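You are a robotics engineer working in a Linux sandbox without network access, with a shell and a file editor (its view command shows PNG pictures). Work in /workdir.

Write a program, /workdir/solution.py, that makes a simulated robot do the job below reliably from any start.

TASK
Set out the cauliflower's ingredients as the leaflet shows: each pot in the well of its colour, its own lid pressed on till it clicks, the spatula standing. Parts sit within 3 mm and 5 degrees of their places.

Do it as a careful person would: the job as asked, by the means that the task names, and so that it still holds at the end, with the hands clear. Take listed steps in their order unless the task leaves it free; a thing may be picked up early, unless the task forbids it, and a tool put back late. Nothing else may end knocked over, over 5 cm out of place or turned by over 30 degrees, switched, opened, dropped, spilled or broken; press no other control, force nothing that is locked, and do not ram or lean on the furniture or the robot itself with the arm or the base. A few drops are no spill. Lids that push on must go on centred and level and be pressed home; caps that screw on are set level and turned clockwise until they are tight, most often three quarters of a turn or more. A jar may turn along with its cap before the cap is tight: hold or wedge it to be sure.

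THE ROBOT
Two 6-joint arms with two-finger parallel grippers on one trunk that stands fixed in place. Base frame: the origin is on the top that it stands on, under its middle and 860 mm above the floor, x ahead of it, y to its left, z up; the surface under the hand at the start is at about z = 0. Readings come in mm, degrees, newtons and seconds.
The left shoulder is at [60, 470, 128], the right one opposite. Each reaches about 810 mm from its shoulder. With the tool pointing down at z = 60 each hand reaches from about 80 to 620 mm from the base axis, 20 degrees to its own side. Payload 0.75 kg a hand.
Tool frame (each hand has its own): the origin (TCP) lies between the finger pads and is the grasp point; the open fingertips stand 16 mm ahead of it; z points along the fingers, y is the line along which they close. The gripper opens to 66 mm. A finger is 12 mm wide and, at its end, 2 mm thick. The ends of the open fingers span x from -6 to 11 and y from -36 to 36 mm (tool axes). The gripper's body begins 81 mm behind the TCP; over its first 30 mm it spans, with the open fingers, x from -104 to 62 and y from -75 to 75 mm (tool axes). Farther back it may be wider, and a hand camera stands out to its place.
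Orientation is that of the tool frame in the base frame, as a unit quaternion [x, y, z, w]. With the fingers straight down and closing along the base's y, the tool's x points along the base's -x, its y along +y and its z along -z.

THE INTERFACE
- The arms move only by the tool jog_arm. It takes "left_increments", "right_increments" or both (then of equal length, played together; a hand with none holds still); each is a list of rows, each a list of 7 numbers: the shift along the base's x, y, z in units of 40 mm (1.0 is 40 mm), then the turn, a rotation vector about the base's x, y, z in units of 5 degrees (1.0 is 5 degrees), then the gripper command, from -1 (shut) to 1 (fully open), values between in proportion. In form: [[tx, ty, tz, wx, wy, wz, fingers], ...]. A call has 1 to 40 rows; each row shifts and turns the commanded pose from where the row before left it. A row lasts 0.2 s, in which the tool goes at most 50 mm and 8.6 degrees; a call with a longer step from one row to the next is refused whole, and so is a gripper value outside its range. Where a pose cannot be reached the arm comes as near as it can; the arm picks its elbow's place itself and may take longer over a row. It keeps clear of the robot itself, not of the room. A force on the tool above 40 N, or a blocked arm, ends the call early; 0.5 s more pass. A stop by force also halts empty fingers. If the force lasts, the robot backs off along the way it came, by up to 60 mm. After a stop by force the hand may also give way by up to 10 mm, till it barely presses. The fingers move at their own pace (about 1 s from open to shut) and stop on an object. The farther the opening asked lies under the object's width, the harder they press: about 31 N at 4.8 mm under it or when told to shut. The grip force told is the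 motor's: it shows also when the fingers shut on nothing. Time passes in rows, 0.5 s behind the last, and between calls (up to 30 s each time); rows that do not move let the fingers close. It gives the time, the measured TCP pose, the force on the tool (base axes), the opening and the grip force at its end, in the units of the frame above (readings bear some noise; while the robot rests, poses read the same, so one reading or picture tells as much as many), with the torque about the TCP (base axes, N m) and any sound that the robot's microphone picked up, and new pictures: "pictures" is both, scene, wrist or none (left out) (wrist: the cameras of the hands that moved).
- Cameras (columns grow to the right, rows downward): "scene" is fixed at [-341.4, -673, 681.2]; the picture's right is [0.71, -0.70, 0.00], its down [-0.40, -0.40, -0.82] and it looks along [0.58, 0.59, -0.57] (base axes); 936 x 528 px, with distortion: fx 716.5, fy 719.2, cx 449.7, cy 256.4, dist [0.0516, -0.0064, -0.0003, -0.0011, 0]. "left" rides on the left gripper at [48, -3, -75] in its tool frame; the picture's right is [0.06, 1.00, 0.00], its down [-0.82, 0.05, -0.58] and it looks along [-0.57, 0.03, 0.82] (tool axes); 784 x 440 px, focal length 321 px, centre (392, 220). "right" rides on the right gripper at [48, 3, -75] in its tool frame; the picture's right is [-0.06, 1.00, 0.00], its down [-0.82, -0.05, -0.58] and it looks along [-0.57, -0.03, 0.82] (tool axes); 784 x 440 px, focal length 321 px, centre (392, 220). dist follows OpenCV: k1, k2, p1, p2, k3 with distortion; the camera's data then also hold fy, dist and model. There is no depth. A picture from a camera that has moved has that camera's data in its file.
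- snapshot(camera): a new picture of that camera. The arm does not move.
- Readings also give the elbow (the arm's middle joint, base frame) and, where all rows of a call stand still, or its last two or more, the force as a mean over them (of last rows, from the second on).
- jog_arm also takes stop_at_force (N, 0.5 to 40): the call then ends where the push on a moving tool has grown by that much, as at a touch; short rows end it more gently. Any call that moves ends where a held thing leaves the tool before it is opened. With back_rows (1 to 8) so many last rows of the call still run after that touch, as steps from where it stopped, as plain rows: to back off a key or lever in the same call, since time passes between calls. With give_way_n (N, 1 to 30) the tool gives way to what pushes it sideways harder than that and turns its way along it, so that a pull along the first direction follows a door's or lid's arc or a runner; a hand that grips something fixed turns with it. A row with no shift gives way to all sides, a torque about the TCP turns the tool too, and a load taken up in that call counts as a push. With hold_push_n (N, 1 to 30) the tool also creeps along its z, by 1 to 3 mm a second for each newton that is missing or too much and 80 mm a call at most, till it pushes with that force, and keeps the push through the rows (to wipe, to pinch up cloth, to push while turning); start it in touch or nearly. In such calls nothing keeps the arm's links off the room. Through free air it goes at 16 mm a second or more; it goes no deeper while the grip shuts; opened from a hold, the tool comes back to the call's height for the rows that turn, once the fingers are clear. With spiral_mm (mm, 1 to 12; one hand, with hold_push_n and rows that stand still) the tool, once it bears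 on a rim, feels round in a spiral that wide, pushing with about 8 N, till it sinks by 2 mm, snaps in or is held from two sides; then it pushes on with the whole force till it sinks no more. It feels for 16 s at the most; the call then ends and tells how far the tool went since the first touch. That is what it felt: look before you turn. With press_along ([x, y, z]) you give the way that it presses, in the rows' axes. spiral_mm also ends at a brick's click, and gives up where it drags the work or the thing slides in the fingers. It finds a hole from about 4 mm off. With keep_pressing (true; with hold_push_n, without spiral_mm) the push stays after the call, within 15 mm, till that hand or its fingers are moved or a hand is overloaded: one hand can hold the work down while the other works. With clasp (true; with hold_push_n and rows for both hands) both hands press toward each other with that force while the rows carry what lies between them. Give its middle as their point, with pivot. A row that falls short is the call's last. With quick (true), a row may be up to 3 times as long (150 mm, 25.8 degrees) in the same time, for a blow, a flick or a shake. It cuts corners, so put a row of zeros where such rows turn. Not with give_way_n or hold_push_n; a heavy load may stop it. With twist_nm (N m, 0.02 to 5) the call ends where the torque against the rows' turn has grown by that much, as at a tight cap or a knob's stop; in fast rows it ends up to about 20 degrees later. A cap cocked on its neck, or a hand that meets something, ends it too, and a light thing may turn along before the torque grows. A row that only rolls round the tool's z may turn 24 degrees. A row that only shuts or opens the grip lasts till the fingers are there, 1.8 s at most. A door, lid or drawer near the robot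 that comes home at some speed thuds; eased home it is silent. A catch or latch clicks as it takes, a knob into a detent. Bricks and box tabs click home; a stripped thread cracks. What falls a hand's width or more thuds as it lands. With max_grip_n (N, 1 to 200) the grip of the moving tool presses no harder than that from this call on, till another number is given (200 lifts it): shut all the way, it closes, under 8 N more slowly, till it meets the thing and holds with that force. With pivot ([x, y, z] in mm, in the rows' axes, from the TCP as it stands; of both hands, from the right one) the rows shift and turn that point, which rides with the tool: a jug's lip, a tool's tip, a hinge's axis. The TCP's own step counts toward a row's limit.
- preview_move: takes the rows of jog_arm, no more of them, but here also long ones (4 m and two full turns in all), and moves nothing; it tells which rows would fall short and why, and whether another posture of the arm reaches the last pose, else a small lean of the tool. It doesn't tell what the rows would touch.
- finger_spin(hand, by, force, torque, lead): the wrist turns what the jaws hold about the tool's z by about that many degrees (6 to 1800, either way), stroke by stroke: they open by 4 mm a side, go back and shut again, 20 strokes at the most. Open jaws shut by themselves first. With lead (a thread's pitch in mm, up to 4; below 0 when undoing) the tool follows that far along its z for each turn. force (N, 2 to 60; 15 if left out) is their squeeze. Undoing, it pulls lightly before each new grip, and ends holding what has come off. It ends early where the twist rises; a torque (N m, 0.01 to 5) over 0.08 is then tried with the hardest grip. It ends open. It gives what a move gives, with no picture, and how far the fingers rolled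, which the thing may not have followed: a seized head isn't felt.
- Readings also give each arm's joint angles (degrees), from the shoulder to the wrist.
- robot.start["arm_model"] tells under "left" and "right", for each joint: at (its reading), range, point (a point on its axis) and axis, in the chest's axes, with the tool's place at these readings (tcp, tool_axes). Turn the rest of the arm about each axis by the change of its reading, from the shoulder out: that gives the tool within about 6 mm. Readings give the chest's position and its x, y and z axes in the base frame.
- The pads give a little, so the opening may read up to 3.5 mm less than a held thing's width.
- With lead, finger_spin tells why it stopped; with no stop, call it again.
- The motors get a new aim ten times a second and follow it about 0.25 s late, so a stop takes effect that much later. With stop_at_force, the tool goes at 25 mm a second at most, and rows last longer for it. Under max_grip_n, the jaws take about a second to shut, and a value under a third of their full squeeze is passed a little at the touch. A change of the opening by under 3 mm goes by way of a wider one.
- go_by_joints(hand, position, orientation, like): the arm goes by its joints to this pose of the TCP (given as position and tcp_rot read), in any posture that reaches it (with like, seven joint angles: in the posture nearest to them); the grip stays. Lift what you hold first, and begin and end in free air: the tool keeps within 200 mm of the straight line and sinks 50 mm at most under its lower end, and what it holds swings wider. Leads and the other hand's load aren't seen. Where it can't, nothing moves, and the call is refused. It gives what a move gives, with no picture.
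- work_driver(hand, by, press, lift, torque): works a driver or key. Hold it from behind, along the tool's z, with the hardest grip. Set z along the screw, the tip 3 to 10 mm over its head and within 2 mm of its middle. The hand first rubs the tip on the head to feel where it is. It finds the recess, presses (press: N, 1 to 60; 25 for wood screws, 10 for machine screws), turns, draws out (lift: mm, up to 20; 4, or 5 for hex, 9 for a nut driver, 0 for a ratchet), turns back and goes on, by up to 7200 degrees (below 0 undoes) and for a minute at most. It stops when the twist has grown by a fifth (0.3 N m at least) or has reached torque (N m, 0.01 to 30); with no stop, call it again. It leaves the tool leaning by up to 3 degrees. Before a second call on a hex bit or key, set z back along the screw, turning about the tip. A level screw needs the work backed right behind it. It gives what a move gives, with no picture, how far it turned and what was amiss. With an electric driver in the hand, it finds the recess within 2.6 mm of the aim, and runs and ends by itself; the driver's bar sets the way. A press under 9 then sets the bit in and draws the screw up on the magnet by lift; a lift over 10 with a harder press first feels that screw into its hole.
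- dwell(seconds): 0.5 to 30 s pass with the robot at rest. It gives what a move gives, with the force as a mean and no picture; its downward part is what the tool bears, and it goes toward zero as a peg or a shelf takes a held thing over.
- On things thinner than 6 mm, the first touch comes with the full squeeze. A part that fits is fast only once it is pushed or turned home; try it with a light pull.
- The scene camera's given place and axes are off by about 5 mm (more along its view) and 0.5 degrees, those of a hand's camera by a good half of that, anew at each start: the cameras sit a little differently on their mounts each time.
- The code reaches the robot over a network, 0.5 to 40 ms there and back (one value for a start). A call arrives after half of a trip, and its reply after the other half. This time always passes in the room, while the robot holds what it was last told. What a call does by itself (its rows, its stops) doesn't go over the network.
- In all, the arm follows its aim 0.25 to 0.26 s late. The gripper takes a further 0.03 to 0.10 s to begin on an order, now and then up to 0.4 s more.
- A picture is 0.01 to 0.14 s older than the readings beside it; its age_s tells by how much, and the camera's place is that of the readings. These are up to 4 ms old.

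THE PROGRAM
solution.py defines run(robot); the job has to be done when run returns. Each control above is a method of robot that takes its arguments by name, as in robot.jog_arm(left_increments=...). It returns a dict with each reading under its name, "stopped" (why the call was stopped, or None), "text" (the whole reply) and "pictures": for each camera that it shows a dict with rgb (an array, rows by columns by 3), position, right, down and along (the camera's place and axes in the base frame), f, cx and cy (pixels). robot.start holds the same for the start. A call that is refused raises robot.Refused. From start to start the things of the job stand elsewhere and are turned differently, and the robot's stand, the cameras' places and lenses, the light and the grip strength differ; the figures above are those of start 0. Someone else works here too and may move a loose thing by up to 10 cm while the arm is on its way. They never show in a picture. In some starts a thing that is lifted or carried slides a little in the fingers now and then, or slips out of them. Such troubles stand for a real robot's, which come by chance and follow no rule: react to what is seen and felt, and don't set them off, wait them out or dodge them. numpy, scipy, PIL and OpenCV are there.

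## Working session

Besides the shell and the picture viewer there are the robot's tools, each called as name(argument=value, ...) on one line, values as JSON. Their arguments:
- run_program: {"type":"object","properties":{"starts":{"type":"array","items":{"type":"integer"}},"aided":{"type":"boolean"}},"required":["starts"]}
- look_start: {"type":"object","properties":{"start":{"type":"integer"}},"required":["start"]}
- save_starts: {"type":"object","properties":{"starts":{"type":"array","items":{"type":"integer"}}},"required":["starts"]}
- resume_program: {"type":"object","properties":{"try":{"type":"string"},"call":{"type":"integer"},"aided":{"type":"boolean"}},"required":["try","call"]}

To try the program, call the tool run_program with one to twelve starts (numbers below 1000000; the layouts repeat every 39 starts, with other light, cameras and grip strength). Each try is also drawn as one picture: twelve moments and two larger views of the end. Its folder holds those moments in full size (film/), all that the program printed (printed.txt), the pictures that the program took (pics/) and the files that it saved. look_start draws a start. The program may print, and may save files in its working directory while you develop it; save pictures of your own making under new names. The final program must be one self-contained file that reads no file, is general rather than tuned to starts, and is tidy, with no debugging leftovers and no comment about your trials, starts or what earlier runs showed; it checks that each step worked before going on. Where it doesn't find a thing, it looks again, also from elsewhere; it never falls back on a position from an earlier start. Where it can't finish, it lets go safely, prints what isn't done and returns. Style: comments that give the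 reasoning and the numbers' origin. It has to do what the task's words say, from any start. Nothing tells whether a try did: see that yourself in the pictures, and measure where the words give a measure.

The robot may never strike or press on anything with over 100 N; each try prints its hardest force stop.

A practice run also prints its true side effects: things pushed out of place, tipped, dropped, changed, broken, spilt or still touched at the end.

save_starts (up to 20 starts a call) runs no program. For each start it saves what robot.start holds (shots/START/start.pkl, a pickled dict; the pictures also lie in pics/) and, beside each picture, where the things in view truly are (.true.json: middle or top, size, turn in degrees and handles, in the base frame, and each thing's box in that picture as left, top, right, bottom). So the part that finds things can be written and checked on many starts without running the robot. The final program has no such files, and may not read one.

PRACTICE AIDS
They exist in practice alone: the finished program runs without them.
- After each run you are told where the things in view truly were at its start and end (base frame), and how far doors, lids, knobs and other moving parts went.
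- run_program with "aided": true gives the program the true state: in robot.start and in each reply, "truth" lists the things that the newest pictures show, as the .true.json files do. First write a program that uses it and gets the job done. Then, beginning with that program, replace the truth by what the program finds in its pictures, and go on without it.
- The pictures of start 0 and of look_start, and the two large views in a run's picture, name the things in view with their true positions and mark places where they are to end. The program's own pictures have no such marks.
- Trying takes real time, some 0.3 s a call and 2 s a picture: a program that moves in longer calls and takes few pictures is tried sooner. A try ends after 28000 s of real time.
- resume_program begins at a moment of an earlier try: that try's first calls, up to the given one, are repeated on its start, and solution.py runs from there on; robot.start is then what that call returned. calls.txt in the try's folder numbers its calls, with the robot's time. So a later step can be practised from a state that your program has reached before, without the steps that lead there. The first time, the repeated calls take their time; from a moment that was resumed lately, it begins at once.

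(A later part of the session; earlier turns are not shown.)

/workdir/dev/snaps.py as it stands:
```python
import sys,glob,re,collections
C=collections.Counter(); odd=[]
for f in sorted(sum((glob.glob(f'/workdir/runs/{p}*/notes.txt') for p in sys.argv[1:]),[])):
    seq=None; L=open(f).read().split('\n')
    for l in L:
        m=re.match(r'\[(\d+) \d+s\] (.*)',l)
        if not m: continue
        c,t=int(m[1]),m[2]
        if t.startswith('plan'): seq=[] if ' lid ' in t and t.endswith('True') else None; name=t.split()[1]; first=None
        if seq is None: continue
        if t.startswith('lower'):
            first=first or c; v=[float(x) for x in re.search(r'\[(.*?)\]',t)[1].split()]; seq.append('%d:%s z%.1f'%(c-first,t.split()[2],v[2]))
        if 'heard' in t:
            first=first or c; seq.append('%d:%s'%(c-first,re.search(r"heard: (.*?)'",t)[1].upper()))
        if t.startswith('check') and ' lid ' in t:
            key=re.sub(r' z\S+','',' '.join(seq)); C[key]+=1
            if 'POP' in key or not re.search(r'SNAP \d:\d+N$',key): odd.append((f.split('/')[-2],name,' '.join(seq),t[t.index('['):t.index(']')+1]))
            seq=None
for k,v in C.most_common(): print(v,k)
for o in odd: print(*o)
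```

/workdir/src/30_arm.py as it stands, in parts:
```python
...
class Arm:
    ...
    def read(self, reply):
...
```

```bash
cd /workdir && python3 dev/snaps.py 026 2>&1 | tail -30; cat dev/drop3.py; cat dev/rp.py
```

```text
56 0:SNAP 0:2N
12 0:2N 1:SNAP 1:6N
7 0:2N 1:6N 2:SNAP 2:10N
4 0:2N 1:6N 2:10N
2 0:SNAP 0:2N 1:POP 2:SNAP
2 0:2N 1:SNAP 1:6N 2:POP 3:SNAP
1 0:2N 1:6N 2:SNAP 2:10N 3:POP
026_start72 teal 0:2N z0.5 1:6N z0.3 2:10N z0.2 [0.25 1.09 0.71]
026_start72 orange 0:2N z0.6 1:6N z0.5 2:10N z0.4 [0.44 0.4 0.96]
026_start72 blue 0:SNAP 0:2N z0.5 1:POP 2:SNAP [ 0.51 0.06 -0.03]
026_start74 teal 0:2N z1.2 1:6N z1.0 2:10N z0.9 [ 0.6 -0.27 1.19]
026_start75 green 0:2N z1.0 1:6N z0.9 2:SNAP 2:10N z0.7 3:POP [ 0.58 -0.5 1.58]
026_start75 red 0:2N z0.2 1:SNAP 1:6N z0.1 2:POP 3:SNAP [ 0.03 -0.91 0.29]
026_start78 yellow 0:SNAP 0:2N z0.8 1:POP 2:SNAP [0.45 0.4 0.13]
026_start78 green 0:2N z0.1 1:SNAP 1:6N z-0.1 2:POP 3:SNAP [-0.18 -0.43 0.19]
026_start80 orange 0:2N z1.1 1:6N z0.9 2:10N z0.8 [ 0.33 -0.11 1.31]

# development only: lets some parts fall in mid-carry, to exercise the recovery
_travel = Station.travel
def _dropping(self, arm, end, picture=True):
    if "drops" not in _STATE:
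        rng = np.random.default_rng(int(abs(sum(arm.robot.start["left_position"]) * 1000 + arm.robot.start["right_force"][0] * 77777)))
        _STATE["rng"] = rng
        _STATE["drops"] = {"pink spatula"}
    if self.grip and self.grip.part.name in _STATE["drops"]:
        _STATE["drops"].discard(self.grip.part.name)
        arm.local = np.zeros(6)
        cost, path = self.room().route(arm, arm.pose, end, self.grip.loaded(), 22)
        if path:
            k = min(int(_STATE["rng"].integers(7, 14)), len(path) - 5)
            arm.follow(path[:k], rest=0)
            tilt = (15 if self.grip.part.kind == "spatula" else 55) * DEG
            for w in spokes(EZ, 8)[_STATE["rng"].permutation(8)]:
                to = path[k].nudged(np.r_[0, 0, 25, w * tilt])
                if all(arm.ease(p) > 0 and self.room().clearance(arm, p, self.grip.loaded()) > 14 for p in arm.line(path[k], to, 22)):
                    arm.follow(arm.line(path[k], to, 22), rest=0); path = [to] * 30
                    break
            arm.opening = self.grip.opening
            try: arm.follow(path[k:k + 3], rest=0)
            finally: arm.set_fingers(0.0); arm.set_fingers(0.0)
            note("DROPPED", self.grip.part.name, k, (arm.pose @ self.grip.held).p)
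            raise Trouble("test drop of " + self.grip.part.name)
    return _travel(self, arm, end, picture)
Station.travel = _dropping

"""replay the planner at a recorded view: rp.py RUN CALL NAME"""
import sys; sys.path.insert(0,'/workdir/dev')
from pl import *
np.set_printoptions(precision=2,suppress=True,linewidth=200)
def load(run,call,name):
    job=setup(int(run.split('start')[1])%39); d=[d for d in views(run) if d['call']>call][0]
    job.calibration.base=Pose(*d['base']); job.block.pose=Pose(*d['block'])
    for p in job.parts:
        p.pose=Pose(*d['parts'][p.name][:2]) if p.name in d['parts'] else None; p.handled=p.name in d['handled']
    return job,[p for p in job.parts if p.name==name][0]
def report(job,p):
    print(p.name,p.middle(),p.pose.axis,p.pose.R[:,0],'gap',p.gaps(p.pose).min().round(1)); P=Planner(job.arms,job.room(p),p)
    for m,ps in ((Grip,P.STANDING),(Grip,P.TURNING),(FootGrip,P.TURNING)): print('  ',m.__name__,[(g.arm.side[0],round(g.pitch/DEG),round(c,1)) for c,g,_ in P.picks(p.pose,ps,m)][:9])
    ch=chain(job,p,5); print('   chain',ch and [(type(g).__name__,g.arm.side[0],round(g.pitch/DEG),p.middle(b).round().tolist()) for g,a,b in ch])
if __name__=='__main__':
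    for k in range(1,len(sys.argv),3): report(*load(sys.argv[k],int(sys.argv[k+1]),sys.argv[k+2]))
```

```bash
cd /workdir && cp dev/final_025.py solution.py && cat dev/snaps.py && cat src/60_job.py
```

```text
import sys,glob,re,collections
C=collections.Counter(); odd=[]
for f in sorted(sum((glob.glob(f'/workdir/runs/{p}*/notes.txt') for p in sys.argv[1:]),[])):
    seq=None; L=open(f).read().split('\n')
    for l in L:
        m=re.match(r'\[(\d+) \d+s\] (.*)',l)
        if not m: continue
        c,t=int(m[1]),m[2]
        if t.startswith('plan'): seq=[] if ' lid ' in t and t.endswith('True') else None; name=t.split()[1]; first=None
        if seq is None: continue
        if t.startswith('lower'):
            first=first or c; v=[float(x) for x in re.search(r'\[(.*?)\]',t)[1].split()]; seq.append('%d:%s z%.1f'%(c-first,t.split()[2],v[2]))
        if 'heard' in t:
            first=first or c; seq.append('%d:%s'%(c-first,re.search(r"heard: (.*?)'",t)[1].upper()))
        if t.startswith('check') and ' lid ' in t:
            key=re.sub(r' z\S+','',' '.join(seq)); C[key]+=1
            if 'POP' in key or not re.search(r'SNAP \d:\d+N$',key): odd.append((f.split('/')[-2],name,' '.join(seq),t[t.index('['):t.index(']')+1]))
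            seq=None
for k,v in C.most_common(): print(v,k)
for o in odd: print(*o)
# --------------------------------------------------------------------------------------- job


def hand_pose(position, heading, pitch=0.0):
    """A tool pose that faces along a heading; a positive pitch points the fingers ahead."""
    return Pose(position, about_z(heading) @ about_y(-pitch) @ DOWN)


class Station:
    """The robot's knowledge of the table, and the moves and looks that keep it up to date."""

    def __init__(self, robot):
        self.calibration, self.block, self.sounds = Calibration(), Block(), []
        self.arms = [Arm(robot, side, self.calibration, self.sounds) for side in ("left", "right")]
        self.pots = {colour: Round(self.block, "pot", colour) for colour in COLOURS}
        self.lids = {colour: Round(self.block, "lid", colour) for colour in COLOURS}
        # Till the spatula has been seen, the arms keep clear of the space above its holder.
        spatula = Spatula(self.block)
        spatula.last_seen = upright([*HOLDER[:2], BOARD[2] + SPATULA_LENGTH])
        self.parts = [*self.pots.values(), *self.lids.values(), spatula]    # in the leaflet's order
        self.grip = None        # the hold on the part that is being carried
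        self.working = None     # the arm that is out over the table

    # ---- getting about

    def room(self, without=None):
        without = without or (self.grip and self.grip.part)
        return Room(self.calibration, self.block, [p for p in self.parts if p is not without])

    def park(self):
        if self.working:
            self.travel(self.working, self.working.parking, picture=False)
        self.working = None

    def travel(self, arm, end, picture=True):
        """Takes an arm to a pose by the roomiest way, if need be by way of its parking place."""
        if self.working is not arm:
            self.park()
        self.working, arm.local = arm, np.zeros(6)
        points = self.grip.loaded() if self.grip else hand_points(max(arm.width, arm.opening))
        room, stride = self.room(), 22 if self.grip else 34
        cost, path = room.route(arm, arm.pose, end, points, stride)
        if cost > 2:
            (a, out), (b, back) = (room.route(arm, *way, points, stride)
                                   for way in ((arm.pose, arm.parking), (arm.parking, end)))
            if a + b + 1 < cost:
                cost, path = a + b, out + back
        note("  route", cost, path and len(path))  #dbg
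        if path is None:
            raise Trouble("no clear way for the arm")
        arm.follow(path, rest=2 * picture, picture=picture)

    def look(self, arm):
        """The hand camera's view, its pose made exact on whatever rings it shows."""
        view, carried = arm.view(), self.grip and self.grip.part
        hidden = [p.pose @ p.shape for p in self.parts if p.pose and p is not carried]
        if carried:
            hidden.append(arm.pose_at(arm.q) @ self.grip.held @ carried.shape)
        for again in (False, True):
            pose, information, count, due = fit_rings(view, self.block, 1.5 * MODEL_SCATTER, hidden,
                                                      (6, 3, 2))
            agrees = count > 0.6 * due and length(pose.p - view.pose.p) < 4
            if agrees or again or due < 2.5 or not self.follow_block(view, hidden):
                break
        view.pose = pose
        if agrees and count > 2.5:
            self.calibration.add(arm, view.mount, view.pose, information)
        arm.local = arm.pose_at(arm.q).step_to(view.pose @ view.mount.inverse())
        keep_view(self, arm, view, (count, due))  #dbg
        return view

    def follow_block(self, view, hidden):
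        """Finds the block anew after it has been shifted on the board; whether that worked."""
        starts = [self.block.pose]
        seen = find_block(view)
        if seen:
            starts.append(level(view.pose @ seen.inverse()))
        for start in starts:
            pose, _, count, due = fit_rings(view, Block(start), [10, 10, 0.5, 0.002, 0.002, 0.05],
                                            hidden, (20, 12, 6, 3, 2))
            if count > max(2, 0.7 * due):
                shift = level(view.pose @ pose.inverse() @ start) @ self.block.pose.inverse()
                note("BLOCK MOVED", shift.p, rotvec(shift.R) / DEG)  #dbg
                self.block.pose = shift @ self.block.pose
                for part in self.parts:
                    if part.placed:
                        part.pose = shift @ part.pose
                return True
        return False

    # ---- calibration

    def sight_block(self, arm):
        """Takes a picture with an arm that is not calibrated yet, and learns from the rings."""
        calibration, view = self.calibration, arm.view()
        seen = find_block(view)
        if seen is None and not any(s[0] is arm for s in calibration.sightings):
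            return None
        if not calibration.sightings:
            turn = level(seen @ view.pose.inverse()).R
            calibration.base = Pose((seen.p - turn @ view.pose.p) * [1, 1, 0], turn)
        view.pose = seen or view.pose
        view.pose, information, count, due = fit_rings(view, self.block, [6] * 3 + [2 * DEG] * 3,
                                                       reaches=(14, 8, 4, 2, 2))
        keep_view(self, arm, view, (count, due))  #dbg
        if count < 3:
            return None
        calibration.add(arm, view.mount, view.pose, information, rounds=3)
        return view

    def find_station(self, arm):
        """Looks for the block from high up, where nothing can be in the way."""
        side = np.sign(arm.linkage.shoulder[1])
        for x, y, heading, pitch in ((230, 130, 0, -8), (190, 200, -25, 0), (300, 100, 0, -8),
                                     (200, 100, -45, 0), (260, 280, 0, -10), (170, 140, 0, -12)):
            end = hand_pose([x, side * y, 290], side * heading * DEG, pitch * DEG)  # in the base frame
            arm.follow(arm.arc(arm.pose, self.calibration.base @ end, 34), rest=2, picture=True)
            view = self.sight_block(arm)
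            if view:
                return view
        raise Trouble("the block is not to be seen")

    def within_reach(self, arm, table):
        """Clear tool poses from rows of x, y, z, heading and pitch, mirrored and drawn in to suit."""
        side, room, points = np.sign(arm.linkage.shoulder[1]), self.room(), hand_points(FULL_OPENING)
        for x, y, z, heading, pitch in table:
            pose = hand_pose([x, side * y, z], side * heading * DEG, pitch * DEG)
            inward = 15 * unit((arm.shoulder - pose.p) * [1, 1, 0]) - 3 * EZ
            for drawn in (pose + k * inward for k in range(15)):
                if arm.ease(drawn) > 2 * DEG and room.clearance(arm, drawn, points) > 14:
                    yield drawn
                    break

    def calibrate(self, arm):
        """Finds the arm's errors, its camera's colour cast, and its fingers in the picture."""
        self.park()
        self.working = arm
        views = [self.find_station(arm)]
        for pose in self.within_reach(arm, (        # postures that differ in every joint
                (-60, 20, 215, -25, 14), (-25, 120, 190, -80, 10), (-10, 60, 170, 15, 0),
                (-110, 40, 140, -20, 28), (-70, 130, 130, -50, 0), (0, 90, 230, -10, -8),
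                (-90, 90, 200, -40, 12), (-40, 150, 220, -60, 8))):
            if len(views) < 6:
                self.travel(arm, pose)
                views += filter(None, [self.sight_block(arm)])
        casts = [c for c in (colour_cast(v, self.block) for v in views) if c is not None]
        if len(casts) < 3:
            raise Trouble("too few sights of the block to calibrate on")
        arm.balance[:] = np.exp(np.median(casts, 0))
        # In the mean of the pictures the fingers stay sharp and the background evens out.
        picture = dict(rgb=np.mean([v.rgb for v in views], 0), f=views[0].focal,
                       cx=views[0].centre[0], cy=views[0].centre[1])
        mount = views[-1].mount
        place = fit_fingers(View(picture, mount, arm.balance), arm.width)
        if place is None:
            raise Trouble("the fingers are not to be made out")
        arm.camera_shift = place - mount.p
        self.calibration.sightings = [(a, q, m + arm.camera_shift * (a is arm), *rest)
                                      for a, q, m, *rest in self.calibration.sightings]
        self.calibration.solve(3)
        note("calibrated", arm.side, len(views), arm.camera_shift, arm.balance, arm.figures[:8] / DEG)  #dbg

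    # ---- finding things

    def overviews(self, arm):
        """High poses from which the arm's camera covers its side of the table."""
        return list(self.within_reach(arm, (
            (-110, 260, 290, 0, -14), (60, 310, 300, 0, -8), (50, 150, 270, 0, 0),
            (-130, 110, 270, -20, -12), (-20, 230, 290, -90, -5), (-20, 330, 290, 30, -5),
            (90, 230, 300, -60, 0), (-150, 330, 290, 0, -22))))

    def register(self, views, colours):
        """Notes where the views show loose parts of these colours. Gives those that they show."""
        seen = []
        for colour in colours:
            for part, (merit, pose) in detect(self.parts, colour, views).items():
                note("found", part.name, merit, part.middle(pose), pose.axis)  #dbg
                if merit > 0.55 or part.pose is None:
                    part.pose = pose
                    part.sightings = [v for v in views if part.in_sight(v) > 0.7][-3:]
                    seen.append(part)
        return seen

    def rise(self, arm):
        """Takes an arm from wherever it starts straight up, and then to its parking place."""
        arm.anchor()
        high = arm.pose + EZ * max(0, 300 - arm.pose.p[2])
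        arm.follow(arm.line(arm.pose, high, 34) + arm.arc(high, arm.parking, 34), rest=0)

    def survey(self, arm, views):
        """Has an arm look over its side of the table, and adds its views to the list."""
        for pose in self.overviews(arm)[:4]:
            self.travel(arm, pose)
            views.append(self.look(arm))

    def search(self, part):
        """Looks for a part where it was last seen, and then over the whole table."""
        last = part.last_seen.p if part.last_seen else EY * (300 if part.kind == "pot" else -300)
        stands = [(arm, pose) for arm in sorted(self.arms, key=lambda a: length(a.shoulder - last))
                  for pose in sorted(self.overviews(arm), key=lambda p: length(p.p - last))]
        if part.last_seen:
            stands.insert(0, self.viewpoint(last * [1, 1, 0] + 30 * EZ, 0, 270))
        views, best = [], 0
        for arm, stand in stands:
            arm.opening = FULL_OPENING
            self.travel(arm, stand)
            views = views[-2:] + [self.look(arm)]
            merit, pose = detect(self.parts, part.colour, views).get(part, (0, None))
            note("search", part.name, merit, pose and (part.middle(pose), pose.axis))  #dbg
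            if merit > best:
                best, found = merit, (pose, [v for v in views if part.in_sight(v, pose) > 0.7])
            if best > 0.52:     # a fainter likeness is followed up only if nothing better shows
                break
        if not best:
            part.attempts += 2      # all has been looked at, so there is little hope in repeating it
            raise Trouble(f"the {part.name} is not to be found")
        part.pose, part.sightings = found

    def viewpoint(self, point, swing, distance=175, along=EZ):
        """An arm and a clear pose from which its camera sees a point, roughly along an axis."""
        room, points, choices = self.room(), hand_points(FULL_OPENING), []
        for arm, turn, pitch, away in product(self.arms, np.arange(-120, 121, 30) * DEG,
                                              np.array([0, 15, 30, -12, -25]) * DEG, (175, 215, 270)):
            hand = hand_pose(point, arm.bearing(point) + turn, pitch)
            # The point is to lie on the camera's ray that passes just beyond the fingertips.
            eye = hand.R @ unit(np.array([0.42, 0, -0.9]))
            cost = (abs(turn - swing) + 1.5 * abs(pitch) + abs(away - distance) / 100
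                    + length(point - arm.shoulder) / 200 + 0.2 * (arm is not self.working)
                    + 6 * ramp(abs(eye @ along), 0.6, 0.2))
            choices.append((cost, arm, hand + (away * eye - hand.R @ arm.mounts[-1].p)))
        for _, arm, hand in sorted(choices, key=lambda c: c[0]):
            if arm.ease(hand) > 2 * DEG and room.clearance(arm, hand, points) > 8:
                return arm, hand
        raise Trouble("no arm can get a look at that place")

    def look_at(self, *where):
        arm, hand = self.viewpoint(*where)
        arm.opening = FULL_OPENING
        self.travel(arm, hand)
        return self.look(arm)

    def locate(self, part):
        """Brings the part's pose up to date from near, wherever it has got to."""
        doubted = False
        for swing in np.array([0, 60, -60, 30, -30, 0]) * DEG:
            if part.pose is None:
                self.search(part)
            # Only a look at one of its ends tells which way round a toppled pot lies.
            along = part.pose.axis if swing and part.kind == "pot" else EZ
            view = self.look_at(part.pose @ (-part.patch[1] * EZ), swing, 175, along)
            refit = part.fit([view], part.pose, 4, 0.1, 4)
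            stayed = part.merit([view], refit) > 0.45 and length(refit.p - part.pose.p) < 8
            views = part.sightings[-3:] + [view] if stayed else [view]
            merit, pose = detect(self.parts, part.colour, [view], views[:-1]).get(part, (0, None))
            if merit < 0.5 and stayed and part.belief(views, refit) > merit:
                merit, pose = part.belief(views, refit), refit
            note("locate", part.name, merit, len(views), pose and (part.middle(pose), pose.axis), part.paint_shown(view))  #dbg
< truncated lines 278-327 >
...metres to have this pose."""
        arm, part, hand = grip.arm, grip.part, grip.hand(pose)
        room, points, back = self.room(part), hand_points(FULL_OPENING), retreat(hand)
        height = next((h for h in (45, 35, 28) if arm.ease(hand + h * back) > 0
                       and room.clearance(arm, hand + h * back, points) > 3), 22)
        arm.opening = grip.opening
        self.travel(arm, hand + height * back)
        view = self.look(arm)
        planned, flat = pose, abs(pose.axis[2]) > 0.9999 and part.kind != "spatula"
        pose = part.fit(part.sightings[-2:] + [view], pose, np.array([3, 3, 0.4 if flat else 3]),
                        1e-3 if flat else 0.06, 3)
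        if flat:
            pose = part.fit([view], pose, np.array([2, 2, 0.1]), 1e-3, 1)
        note("hover", part.name, part.merit([view], pose), pose.p - part.pose.p, pose.axis)  #dbg
        # Seen from above, the spatula's blade and a lid's underside show few clear edges.
        least = 0.2 if part.kind == "spatula" or pose.axis[2] < -0.5 else 0.33
        if part.merit([view], pose) < least + 0.15 * ramp(length(pose.p - part.pose.p), 1.5, 4):
            part.lose()
            self.register([view], [part.colour])
            raise Trouble(f"the {part.name} is no longer where it was")
        part.pose = pose
        if planned.axis[2] < 0.7:       # the hand is not to follow the roll of a part that lies
            pose = Pose(pose.p, turn_onto(planned.axis, pose.axis) @ planned.R)
        hand = grip.hand(pose)
        aimed = hand.p
        self.settle(arm, hand + 19 * back, 1.8, way=back)
        for again in (False, True):
            arm.follow(arm.line(arm.pose, hand, 7), free=False)
            miss = arm.pose.p - aimed
            note("at grasp", about_z(-arm.bearing(hand.p)) @ miss, arm.pose.step_to(hand)[3:] / DEG)  #dbg
            if length(miss) > 5:
                raise Trouble(f"the fingers did not get down round the {part.name}")
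            if length(miss) < 2 or again:
                break
            hand = hand + -0.7 * miss
            arm.follow(arm.line(arm.pose, hand + 12 * back, 7), rest=0)
        part.handled, part.sightings = True, []
        arm.set_fingers(0.0)
        note("gripped", arm.width, arm.reply[arm.side + "_gripper_force"], arm.pose.step_to(hand)[:3])  #dbg
        if not -5 < arm.width - grip.width < 2:     # the pads give by up to 3.5 mm
            raise Trouble(f"the fingers did not close on the {part.name}")
        held = arm.pose.inverse() @ pose
        held.p[1] -= (arm.pose.inverse() @ aimed)[1]    # the fingers centre it and turn it square
        square = held.axis * ([0, 1, 0] if isinstance(grip, EndGrip) else [1, 0, 1])
        grip.held = Pose(held.p, turn_onto(held.axis, square) @ held.R)
        self.grip = grip

    def measure_hold(self, end):
        """Looks how the part sits in the fingers, and whether it can still be set down so."""
        grip, arm, part = self.grip, self.grip.arm, self.grip.part
        if arm.width < grip.width - 6:
            raise Trouble(f"the {part.name} has slipped out")
        view = self.look(arm)
        view.pose = view.mount
        merit, held = part.fit_held(view, grip.held)
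        note("hold", merit, held.p, "moved", held.p - grip.held.p, angle(held.axis, grip.held.axis) / DEG, grip.arm.width)  #dbg
        if merit > 0.35:
            grip.held = held
        hand = grip.hand(end)
        if arm.ease(hand) < -3 * DEG or self.room().clearance(arm, hand, hand_points(grip.opening)) < -3:
            raise Trouble(f"the {part.name} has slid too far in the fingers")

    # ---- putting in place

    def lower(self, grip, goal, above, push):
        """Lowers the part to a height above its goal and pushes; gives the height reached."""
        arm, hand = grip.arm, grip.hand(goal + above * EZ)
        path = arm.line(arm.pose, hand, 4) if arm.pose.p[2] - hand.p[2] > 3 else []
        arm.follow(path + [hand], free=False, push=np.r_[np.zeros(len(path)), push])
        now = arm.pose @ grip.held
        note("  lower %g %gN" % (above, push), now @ (-grip.part.height * EZ) - goal @ (-grip.part.height * EZ), now.axis[:2] / DEG, np.array(arm.reply[arm.side + "_force"]))  #dbg
        return now.p[2] - goal.p[2]

    def lift(self, arm, height, picture=False):
        arm.relax()
        arm.follow(arm.line(arm.pose, arm.pose + height * EZ, 6), rest=2, picture=picture)

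    def fit_in(self, end):
        """Lowers the held part into its well, or a lid into its pot, pushes it home and lets go."""
        grip, arm, part = self.grip, self.grip.arm, self.grip.part
        self.travel(arm, grip.hand(end + (part.entry + 16) * EZ))
        self.listen()
        pot = self.pots[part.colour] if part.height == LID_HEIGHT else None
        # If the aim that was measured fails twice, the places round it are tried.
        for offset in [np.zeros(3)] * 2 + list(1.5 * spokes(EZ, 4)):
            self.measure_hold(end)
            goal = Pose(part.home.p + offset, end.R)
            if pot:     # it has some play in its well
                goal = goal + np.clip(pot.pose.p - pot.home.p, -WELL_PLAY, WELL_PLAY) * [1, 1, 0]
            foot = grip.held @ (-part.height * EZ)
            self.settle(arm, grip.hand(goal + (part.entry + 4) * EZ), 0.9, foot)
            # A light probe first: on the rim the part stays at its entry depth.
            height = self.lower(grip, goal, max(part.entry - 7, 0), 2)
            if height < part.entry - 2.5:
                for push in (6, 10) if pot else (3, 8):     # much more slides it in the fingers
                    if height > -4 and not (self.listen(part) if pot else height < 0.8):
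                        height = self.lower(grip, goal, 0, push)
                if pot and height < -4:
                    pot.lose()
                    raise Trouble(f"the {pot.name} is not under its lid")
                if height < 4:      # a lid that is in is never lifted again: its pot may come along
                    return self.release(goal, 6)
            self.lift(arm, part.entry + 14 - height, picture=True)
        raise Trouble(f"the {part.name} does not go in")

    def put_down(self, end):
        """Sets the held part down on a free spot."""
        grip, arm = self.grip, self.grip.arm
        self.travel(arm, grip.hand(end + 20 * EZ))
        self.measure_hold(end)
        self.settle(arm, grip.hand(end + 5 * EZ), 2.0)
        self.lower(grip, end, 0, 2)
        self.release(end, 8)

    def release(self, pose, room):
        """Takes the load off, opens each finger by some millimetres and backs away."""
        arm, part = self.grip.arm, self.grip.part
        arm.relax()
        part.pose, opening, self.grip = pose, min(self.grip.width + 2 * room, FULL_OPENING), None
        arm.set_fingers(opening)
        arm.follow(arm.line(arm.pose, arm.pose + 32 * retreat(arm.pose), 10), rest=2, picture=True)

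    def press(self, lid):
        """Presses a lid that lies in its pot home with the shut fingertips, harder and harder."""
        touches = Planner(self.arms, self.room(lid), lid).picks(lid.home, Planner.FITTING, Touch)
        if not touches:
            raise Trouble(f"no way to press the {lid.name}")
        _, touch, goal = touches[0]
        touch.arm.opening = touch.opening
        self.travel(touch.arm, touch.hand(goal + 25 * EZ))
        self.look(touch.arm)
        self.settle(touch.arm, touch.hand(goal + 8 * EZ), 1.5)
        self.listen(lid)
        for push in (6, 12, 18, 24):    # with the joints' friction that reads just short of a stop
            height = self.lower(touch, goal, 0, push)
            if self.sounds or height < -4:
                break
        else:       # a lid that is right down and stays silent under all that had snapped before
            lid.snapped |= height < 2
        self.lift(touch.arm, 30)

    # ---- checking

    def shown_in_place(self, part, views):
        """Whether the views show the part in its place, well within the task's 3 mm and 5 degrees."""
        near = part.kind != "spatula"       # the fingers may still be round it
        pose = part.fit(views, part.pose, 1.5, 0.04, 2.5, held=near)
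        # One view tells the distance to a thing only half as well as its place across the line of sight.
        ray = unit(views[0].pose.p - pose.p) * (len(views) == 1)
        distance, turn = part.miss(pose + -0.5 * ray * ((pose.p - part.home.p) @ ray))
        merit = part.merit(views, pose, held=near)
        note("check", part.name, len(views), merit, distance, turn / DEG, pose.p - part.home.p, pose.axis[:2] / DEG)  #dbg
        if merit < (0.55 if part.kind == "lid" else 0.4):
            return False
        part.pose = pose
        return distance < 2.3 and turn < 3.5 * DEG

    def verify(self, part, views=()):
        """Looks from up to three more sides until the part is seen to be in its place.

        One view can't tell how the tall spatula leans along its line of sight, so that takes two.
        """
        views, tall = list(views), part.kind == "spatula"
        for swing in (None, 70 * DEG, 0, -70 * DEG) if views else (0, 70 * DEG, -70 * DEG):
            if swing is not None:
                views.append(self.look_at(part.home @ (-part.patch[1] * EZ), swing, 215))
            if len(views) > tall and self.shown_in_place(part, views[-1 - tall:]):
                return True
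        return False

    def finish(self, part, views=()):
        """Decides whether the part is in its place; a lid that lies there is first pressed home."""
        def close():
            distance, turn = part.miss(part.pose)
            return distance < 4.5 and turn < 8 * DEG

        part.placed = close() and self.verify(part, views)
        if part.kind == "lid":
            if not (self.listen(part) and part.placed) and close():
                part.placed = False
                self.press(part)
                part.placed = self.verify(part) and self.listen(part)
            if not part.placed:
                self.join(part)
        return part.placed

    def join(self, lid):
        """From now on treats a lid that has snapped on and its pot as one."""
        pot = self.pots[lid.colour]
        if self.listen(lid) and pot in self.parts:
            lid.take_in(pot)
            self.parts.remove(pot)

    def inspect(self):
        """Looks once more at all that has been placed; what is not right counts as loose again."""
        self.listen()
        for part in self.parts:
            if part.placed and not (part.kind == "pot" and self.lids[part.colour].placed):
                part.placed = self.verify(part)

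    # ---- the whole

    def carry(self, part):
        """One carry: to the part's place if the hand can do that, else a stage on the way."""
        self.locate(part)
        if part.handled and self.finish(part):
            return
        if part.height == LID_HEIGHT and part.tried and part.miss(part.pose)[0] > 60:
            pot = self.pots[part.colour]    # the last try may have upset it
            pot.placed = self.verify(pot)
            if not pot.placed:
                return
        grip, start, end, into_well = Planner(self.arms, self.room(part), part).plan()
        note("plan", part.name, grip.arm.side, grip.pitch / DEG, grip.hand(start).p, grip.hand(start).axis, grip.hand(end).p, grip.hand(end).axis, into_well)  #dbg
        part.tried += [grip.hand(start), grip.hand(end)]
        self.pick(grip, start)
        if into_well:
            self.fit_in(end)
            self.finish(part, [self.look(grip.arm)])
        else:
            self.put_down(end)
            del part.tried[-2:]

    def let_go(self, at_once):
        """Sets down what is still held, and gets the open hand clear."""
        arm, grip = self.working, self.grip
        arm.relax()
        if grip and arm.width > grip.width / 2:
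            part, pose = grip.part, arm.pose @ grip.held
            offset = pose.p - part.home.p
            seated = length(offset[:2]) < 4 and -4 < offset[2] < part.entry - 2.5
            if not (at_once or seated or abs(part.gaps(pose).min()) < 2):
                self.lift(arm, 25)
                arm.anchor()
                if part.kind == "lid":
                    self.join(part)
                planner = Planner([arm], self.room(), part)
                for spot in planner.standing(arm.pose.p):
                    end = grip.best_turn(planner.room, spot)[1]
                    if end:
                        return self.put_down(end)
            self.release(pose, 6)
        else:
            if grip:
                grip.part.pose, self.grip = grip.part.resting((arm.pose @ grip.held).p, EZ), None
                grip.part.lose()
            arm.set_fingers(max(arm.opening, min(arm.width + 12, FULL_OPENING)))
            if arm.pose.p[2] < 150:
                arm.follow(arm.line(arm.pose, arm.pose + 40 * retreat(arm.pose), 10), free=False)
        arm.anchor()

    def attempt(self, step, *arguments):
        """Does a step; if that fails, says why and frees the hand. Gives whether it worked."""
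        try:
            step(*arguments)
            return True
        except (Trouble, np.linalg.LinAlgError, cv2.error) as trouble:  # a fit may be degenerate
            print("Trouble:", trouble)
            note("TROUBLE", trouble)  #dbg
        for at_once in (False, False, True) if self.working else ():
            try:
                self.let_go(at_once)
                break
            except Trouble as trouble:
                print("Trouble in letting go:", trouble)
                note("TROUBLE2", trouble)  #dbg
        return False

    def insist(self, step, *arguments):
        return any(self.attempt(step, *arguments) for _ in range(3))

    def prepare(self):
        """Calibrates both arms and finds the parts. Gives whether the work can begin."""
        if not all(self.insist(self.rise, arm) for arm in self.arms):
            return False
        views = []
        for arm in self.arms:
            if not self.insist(self.calibrate, arm):
                return False
            self.attempt(self.survey, arm, views)
        self.register(views, WELLS)
        return True

    def next_part(self, patience):
        """The first part in the leaflet's order that is still loose and worth another attempt."""
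        return next((p for p in self.parts if not p.placed and p.attempts < patience
                     and (p.kind != "lid" or self.pots[p.colour].placed)), None)

    def assemble(self):
        """Places all parts. One that gives much trouble waits till the others are out of its way."""
        for patience in (7, 12, 15, 15):
            while part := self.next_part(patience):
                part.attempts += 1
                self.attempt(self.carry, part)
            if self.attempt(self.inspect) and not self.next_part(15):
                break
```

```bash
cd /workdir && sed -n 274,332p src/60_job.py; cat src/90_run.py; echo; python3 - <<'E'
import re
for run,name in (('026_start72','teal lid'),('026_start72','orange lid'),('026_start74','teal lid'),('026_start75','green lid'),('026_start80','orange lid')):
    L=open(f'runs/{run}/notes.txt').read().split('\n')
    idx=[i for i,l in enumerate(L) if f'plan {name}' in l and l.endswith('True')]
    i=idx[-1] if len(idx)==1 else idx[0]
    print('==',run,name,len(idx))
    for l in L[i:]:
        if 'plan' in l and name not in l: break
        if any(k in l for k in ('lower','heard','check','TROUBLE')): print('  ',l[:150])
E
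```

```text
        gone = {p.colour for p in self.parts if not p.placed and (
            p.pose is None or p.in_sight(view) > 0.9 and length(p.pose.p - near.pose.p) < 160
            and p.merit([view], p.fit([view], p.pose, 3, 0.05, 3)) < 0.35)}
        self.register([view], gone - {near.colour})


class Job(Station):
    """The handling of the parts."""

    def settle(self, arm, goal, tolerance, tip=np.zeros(3), way=EZ):
        """Brings a point of the tool to its goal in free air, within a tolerance sideways."""
        slant = arm.slant(goal, way)
        for _ in range(3):
            arm.follow(arm.line(arm.pose, goal + slant, 10) + [goal + slant, goal + slant / 2, goal])
            miss = arm.pose @ tip - goal @ tip
            note("  settle", about_z(-arm.bearing(goal.p)) @ miss)  #dbg
            if length(miss * [1, 1, 0.4]) < tolerance:
                break

    def listen(self, part=None):
        """Whether the lid being fitted is fast. It snaps as it takes and pops if it is wrenched
        loose again, so the last sound counts. A pop at another time puts every lid in doubt."""
        if self.sounds and part and part.kind == "lid":
            part.snapped = self.sounds[-1] != "pop"
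        elif "pop" in self.sounds:
            for lid in self.lids.values():
                lid.snapped = lid.placed = False
        self.sounds.clear()
        return bool(part and part.snapped)

    # ---- taking hold

    def pick(self, grip, pose):
        """Takes hold of the part, which is known to within a few millimetres to have this pose."""
        arm, part, hand = grip.arm, grip.part, grip.hand(pose)
        room, points, back = self.room(part), hand_points(FULL_OPENING), retreat(hand)
        height = next((h for h in (45, 35, 28) if arm.ease(hand + h * back) > 0
                       and room.clearance(arm, hand + h * back, points) > 3), 22)
        arm.opening = grip.opening
        self.travel(arm, hand + height * back)
        view = self.look(arm)
        planned, flat = pose, abs(pose.axis[2]) > 0.9999 and part.kind != "spatula"
        pose = part.fit(part.sightings[-2:] + [view], pose, np.array([3, 3, 0.4 if flat else 3]),
                        1e-3 if flat else 0.06, 3)
        if flat:
            pose = part.fit([view], pose, np.array([2, 2, 0.1]), 1e-3, 1)
        note("hover", part.name, part.merit([view], pose), pose.p - part.pose.p, pose.axis)  #dbg
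        # Seen from above, the spatula's blade and a lid's underside show few clear edges.
        least = 0.2 if part.kind == "spatula" or pose.axis[2] < -0.5 else 0.33
        if part.merit([view], pose) < least + 0.15 * ramp(length(pose.p - part.pose.p), 1.5, 4):
            part.lose()
            self.register([view], [part.colour])
            raise Trouble(f"the {part.name} is no longer where it was")
        part.pose = pose
        if planned.axis[2] < 0.7:       # the hand is not to follow the roll of a part that lies
            pose = Pose(pose.p, turn_onto(planned.axis, pose.axis) @ planned.R)
        hand = grip.hand(pose)
        aimed = hand.p
        self.settle(arm, hand + 19 * back, 1.8, way=back)
def run(robot):
    job = Job(robot)
    if job.prepare():
        job.assemble()
    job.insist(job.park)
    undone = [part.name for part in job.parts if not part.placed]
    print("Not done: " + ", ".join(undone) if undone else "All parts are in their places.")

== 026_start72 teal lid 1
   [183 406s] lower 0 2N [-0.3 0.49 0.5 ] [ 0.02 -0.08] [-0.1 -0.5 5.7]
   [184 407s] lower 0 6N [-0.25 0.18 0.32] [0.09 0.04] [ 0. -0.3 12.5]
   [185 408s] lower 0 10N [-0.5 0.05 0.2 ] [ 0.23 -0.22] [-1.9 0.6 15.9]
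   [188 412s] check teal lid 1 0.78 1.05 1.25 [0.25 1.09 0.71] [1.25 0.02]
   [192 425s] >> ['heard: snap']
   [192 425s] lower 0 6N [ 0.11 -1.25 0.07] [0.01 0.4 ] [-0.5 0.2 13.1]
   [195 430s] check teal lid 1 0.79 0.96 0.81 [-0.65 0.04 1.45] [0.1 0.81]
== 026_start72 orange lid 1
   [258 583s] lower 0 2N [ 0.64 -0.78 0.61] [-0.22 -0.25] [0. 0.3 9.6]
   [259 584s] lower 0 6N [ 0.73 -0.61 0.5 ] [-0.3 -0.13] [-0.4 -0.4 14.3]
   [260 585s] lower 0 10N [ 0.41 -0.62 0.41] [-0.08 0.15] [ 1. -0.3 18.5]
   [263 589s] check orange lid 1 0.78 0.76 1.01 [0.44 0.4 0.96] [ 0.99 -0.15]
   [266 595s] lower 0 6N [ 1.04 -0.71 -0.05] [-0.47 0.13] [-1.1 -0.9 10.8]
   [267 596s] >> ['heard: snap']
   [267 596s] lower 0 12N [ 0.84 -0.59 -1.17] [-0.29 0.11] [ 0.2 -1.5 19.2]
   [270 601s] check orange lid 1 0.72 0.53 0.84 [ 0.13 0.38 -0.5 ] [0.82 0.19]
== 026_start74 teal lid 1
   [162 380s] lower 0 2N [0.75 0.53 1.2 ] [-0.05 -0. ] [-2. -3.4 6.3]
   [163 381s] lower 0 6N [0.76 0.54 0.99] [ 0.06 -0.18] [-0.1 -0.7 14.6]
   [164 382s] lower 0 10N [0.69 0.48 0.89] [ 0.08 -0.16] [-0.6 -0.9 15.7]
   [167 386s] check teal lid 1 0.81 1.04 0.60 [ 0.6 -0.27 1.19] [0.3 0.52]
   [171 398s] >> ['heard: snap']
   [171 398s] lower 0 6N [0.35 0.82 0.03] [-0.1 0.17] [ 1.8 -1.5 14.5]
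   [174 403s] check teal lid 1 0.74 0.49 0.56 [ 0.44 -0.07 0.31] [ 0.23 -0.51]
== 026_start75 green lid 1
   [215 476s] lower 0 2N [1.18 0.25 1.02] [-0.09 -0.25] [-0.5 0.7 9.5]
   [216 477s] lower 0 6N [1.1 0.24 0.94] [-0.08 -0.24] [-0.8 1.6 11.5]
   [217 478s] >> ['heard: snap']
   [217 478s] lower 0 10N [1.01 0.22 0.68] [-0.1 -0.27] [-0.4 0.6 17.4]
   [218 479s] >> ['heard: pop']
   [220 482s] check green lid 1 0.78 1.16 1.91 [ 0.58 -0.5 1.58] [1.22 1.47]
   [223 488s] >> ['heard: snap']
   [223 488s] lower 0 6N [ 1.19 0.92 -0.1 ] [-0.01 -0.21] [-0.1 1.1 11.3]
   [226 493s] check green lid 1 0.78 0.96 1.46 [ 0.02 -0.93 1.06] [1.08 0.99]
== 026_start80 orange lid 1
   [189 434s] lower 0 2N [-0.29 -0.22 1.06] [-0.32 -0.16] [-1. -2.4 5.6]
   [190 434s] lower 0 6N [-0.29 -0.13 0.89] [-0.25 0.05] [-2.2 -3.8 11.5]
   [191 435s] lower 0 10N [-0.29 0.04 0.8 ] [-0.22 -0.16] [-0.8 -0.2 18.4]
   [194 439s] check orange lid 1 0.70 0.97 0.75 [ 0.33 -0.11 1.31] [0.44 0.6 ]
   [198 452s] >> ['heard: snap']
   [198 452s] lower 0 6N [ 0.05 0.33 -0.32] [ 0.18 -0.01] [ 0.3 -0.6 13.6]
   [201 457s] check orange lid 1 0.75 0.66 0.10 [-0.18 0.72 0.08] [0.07 0.07]
```

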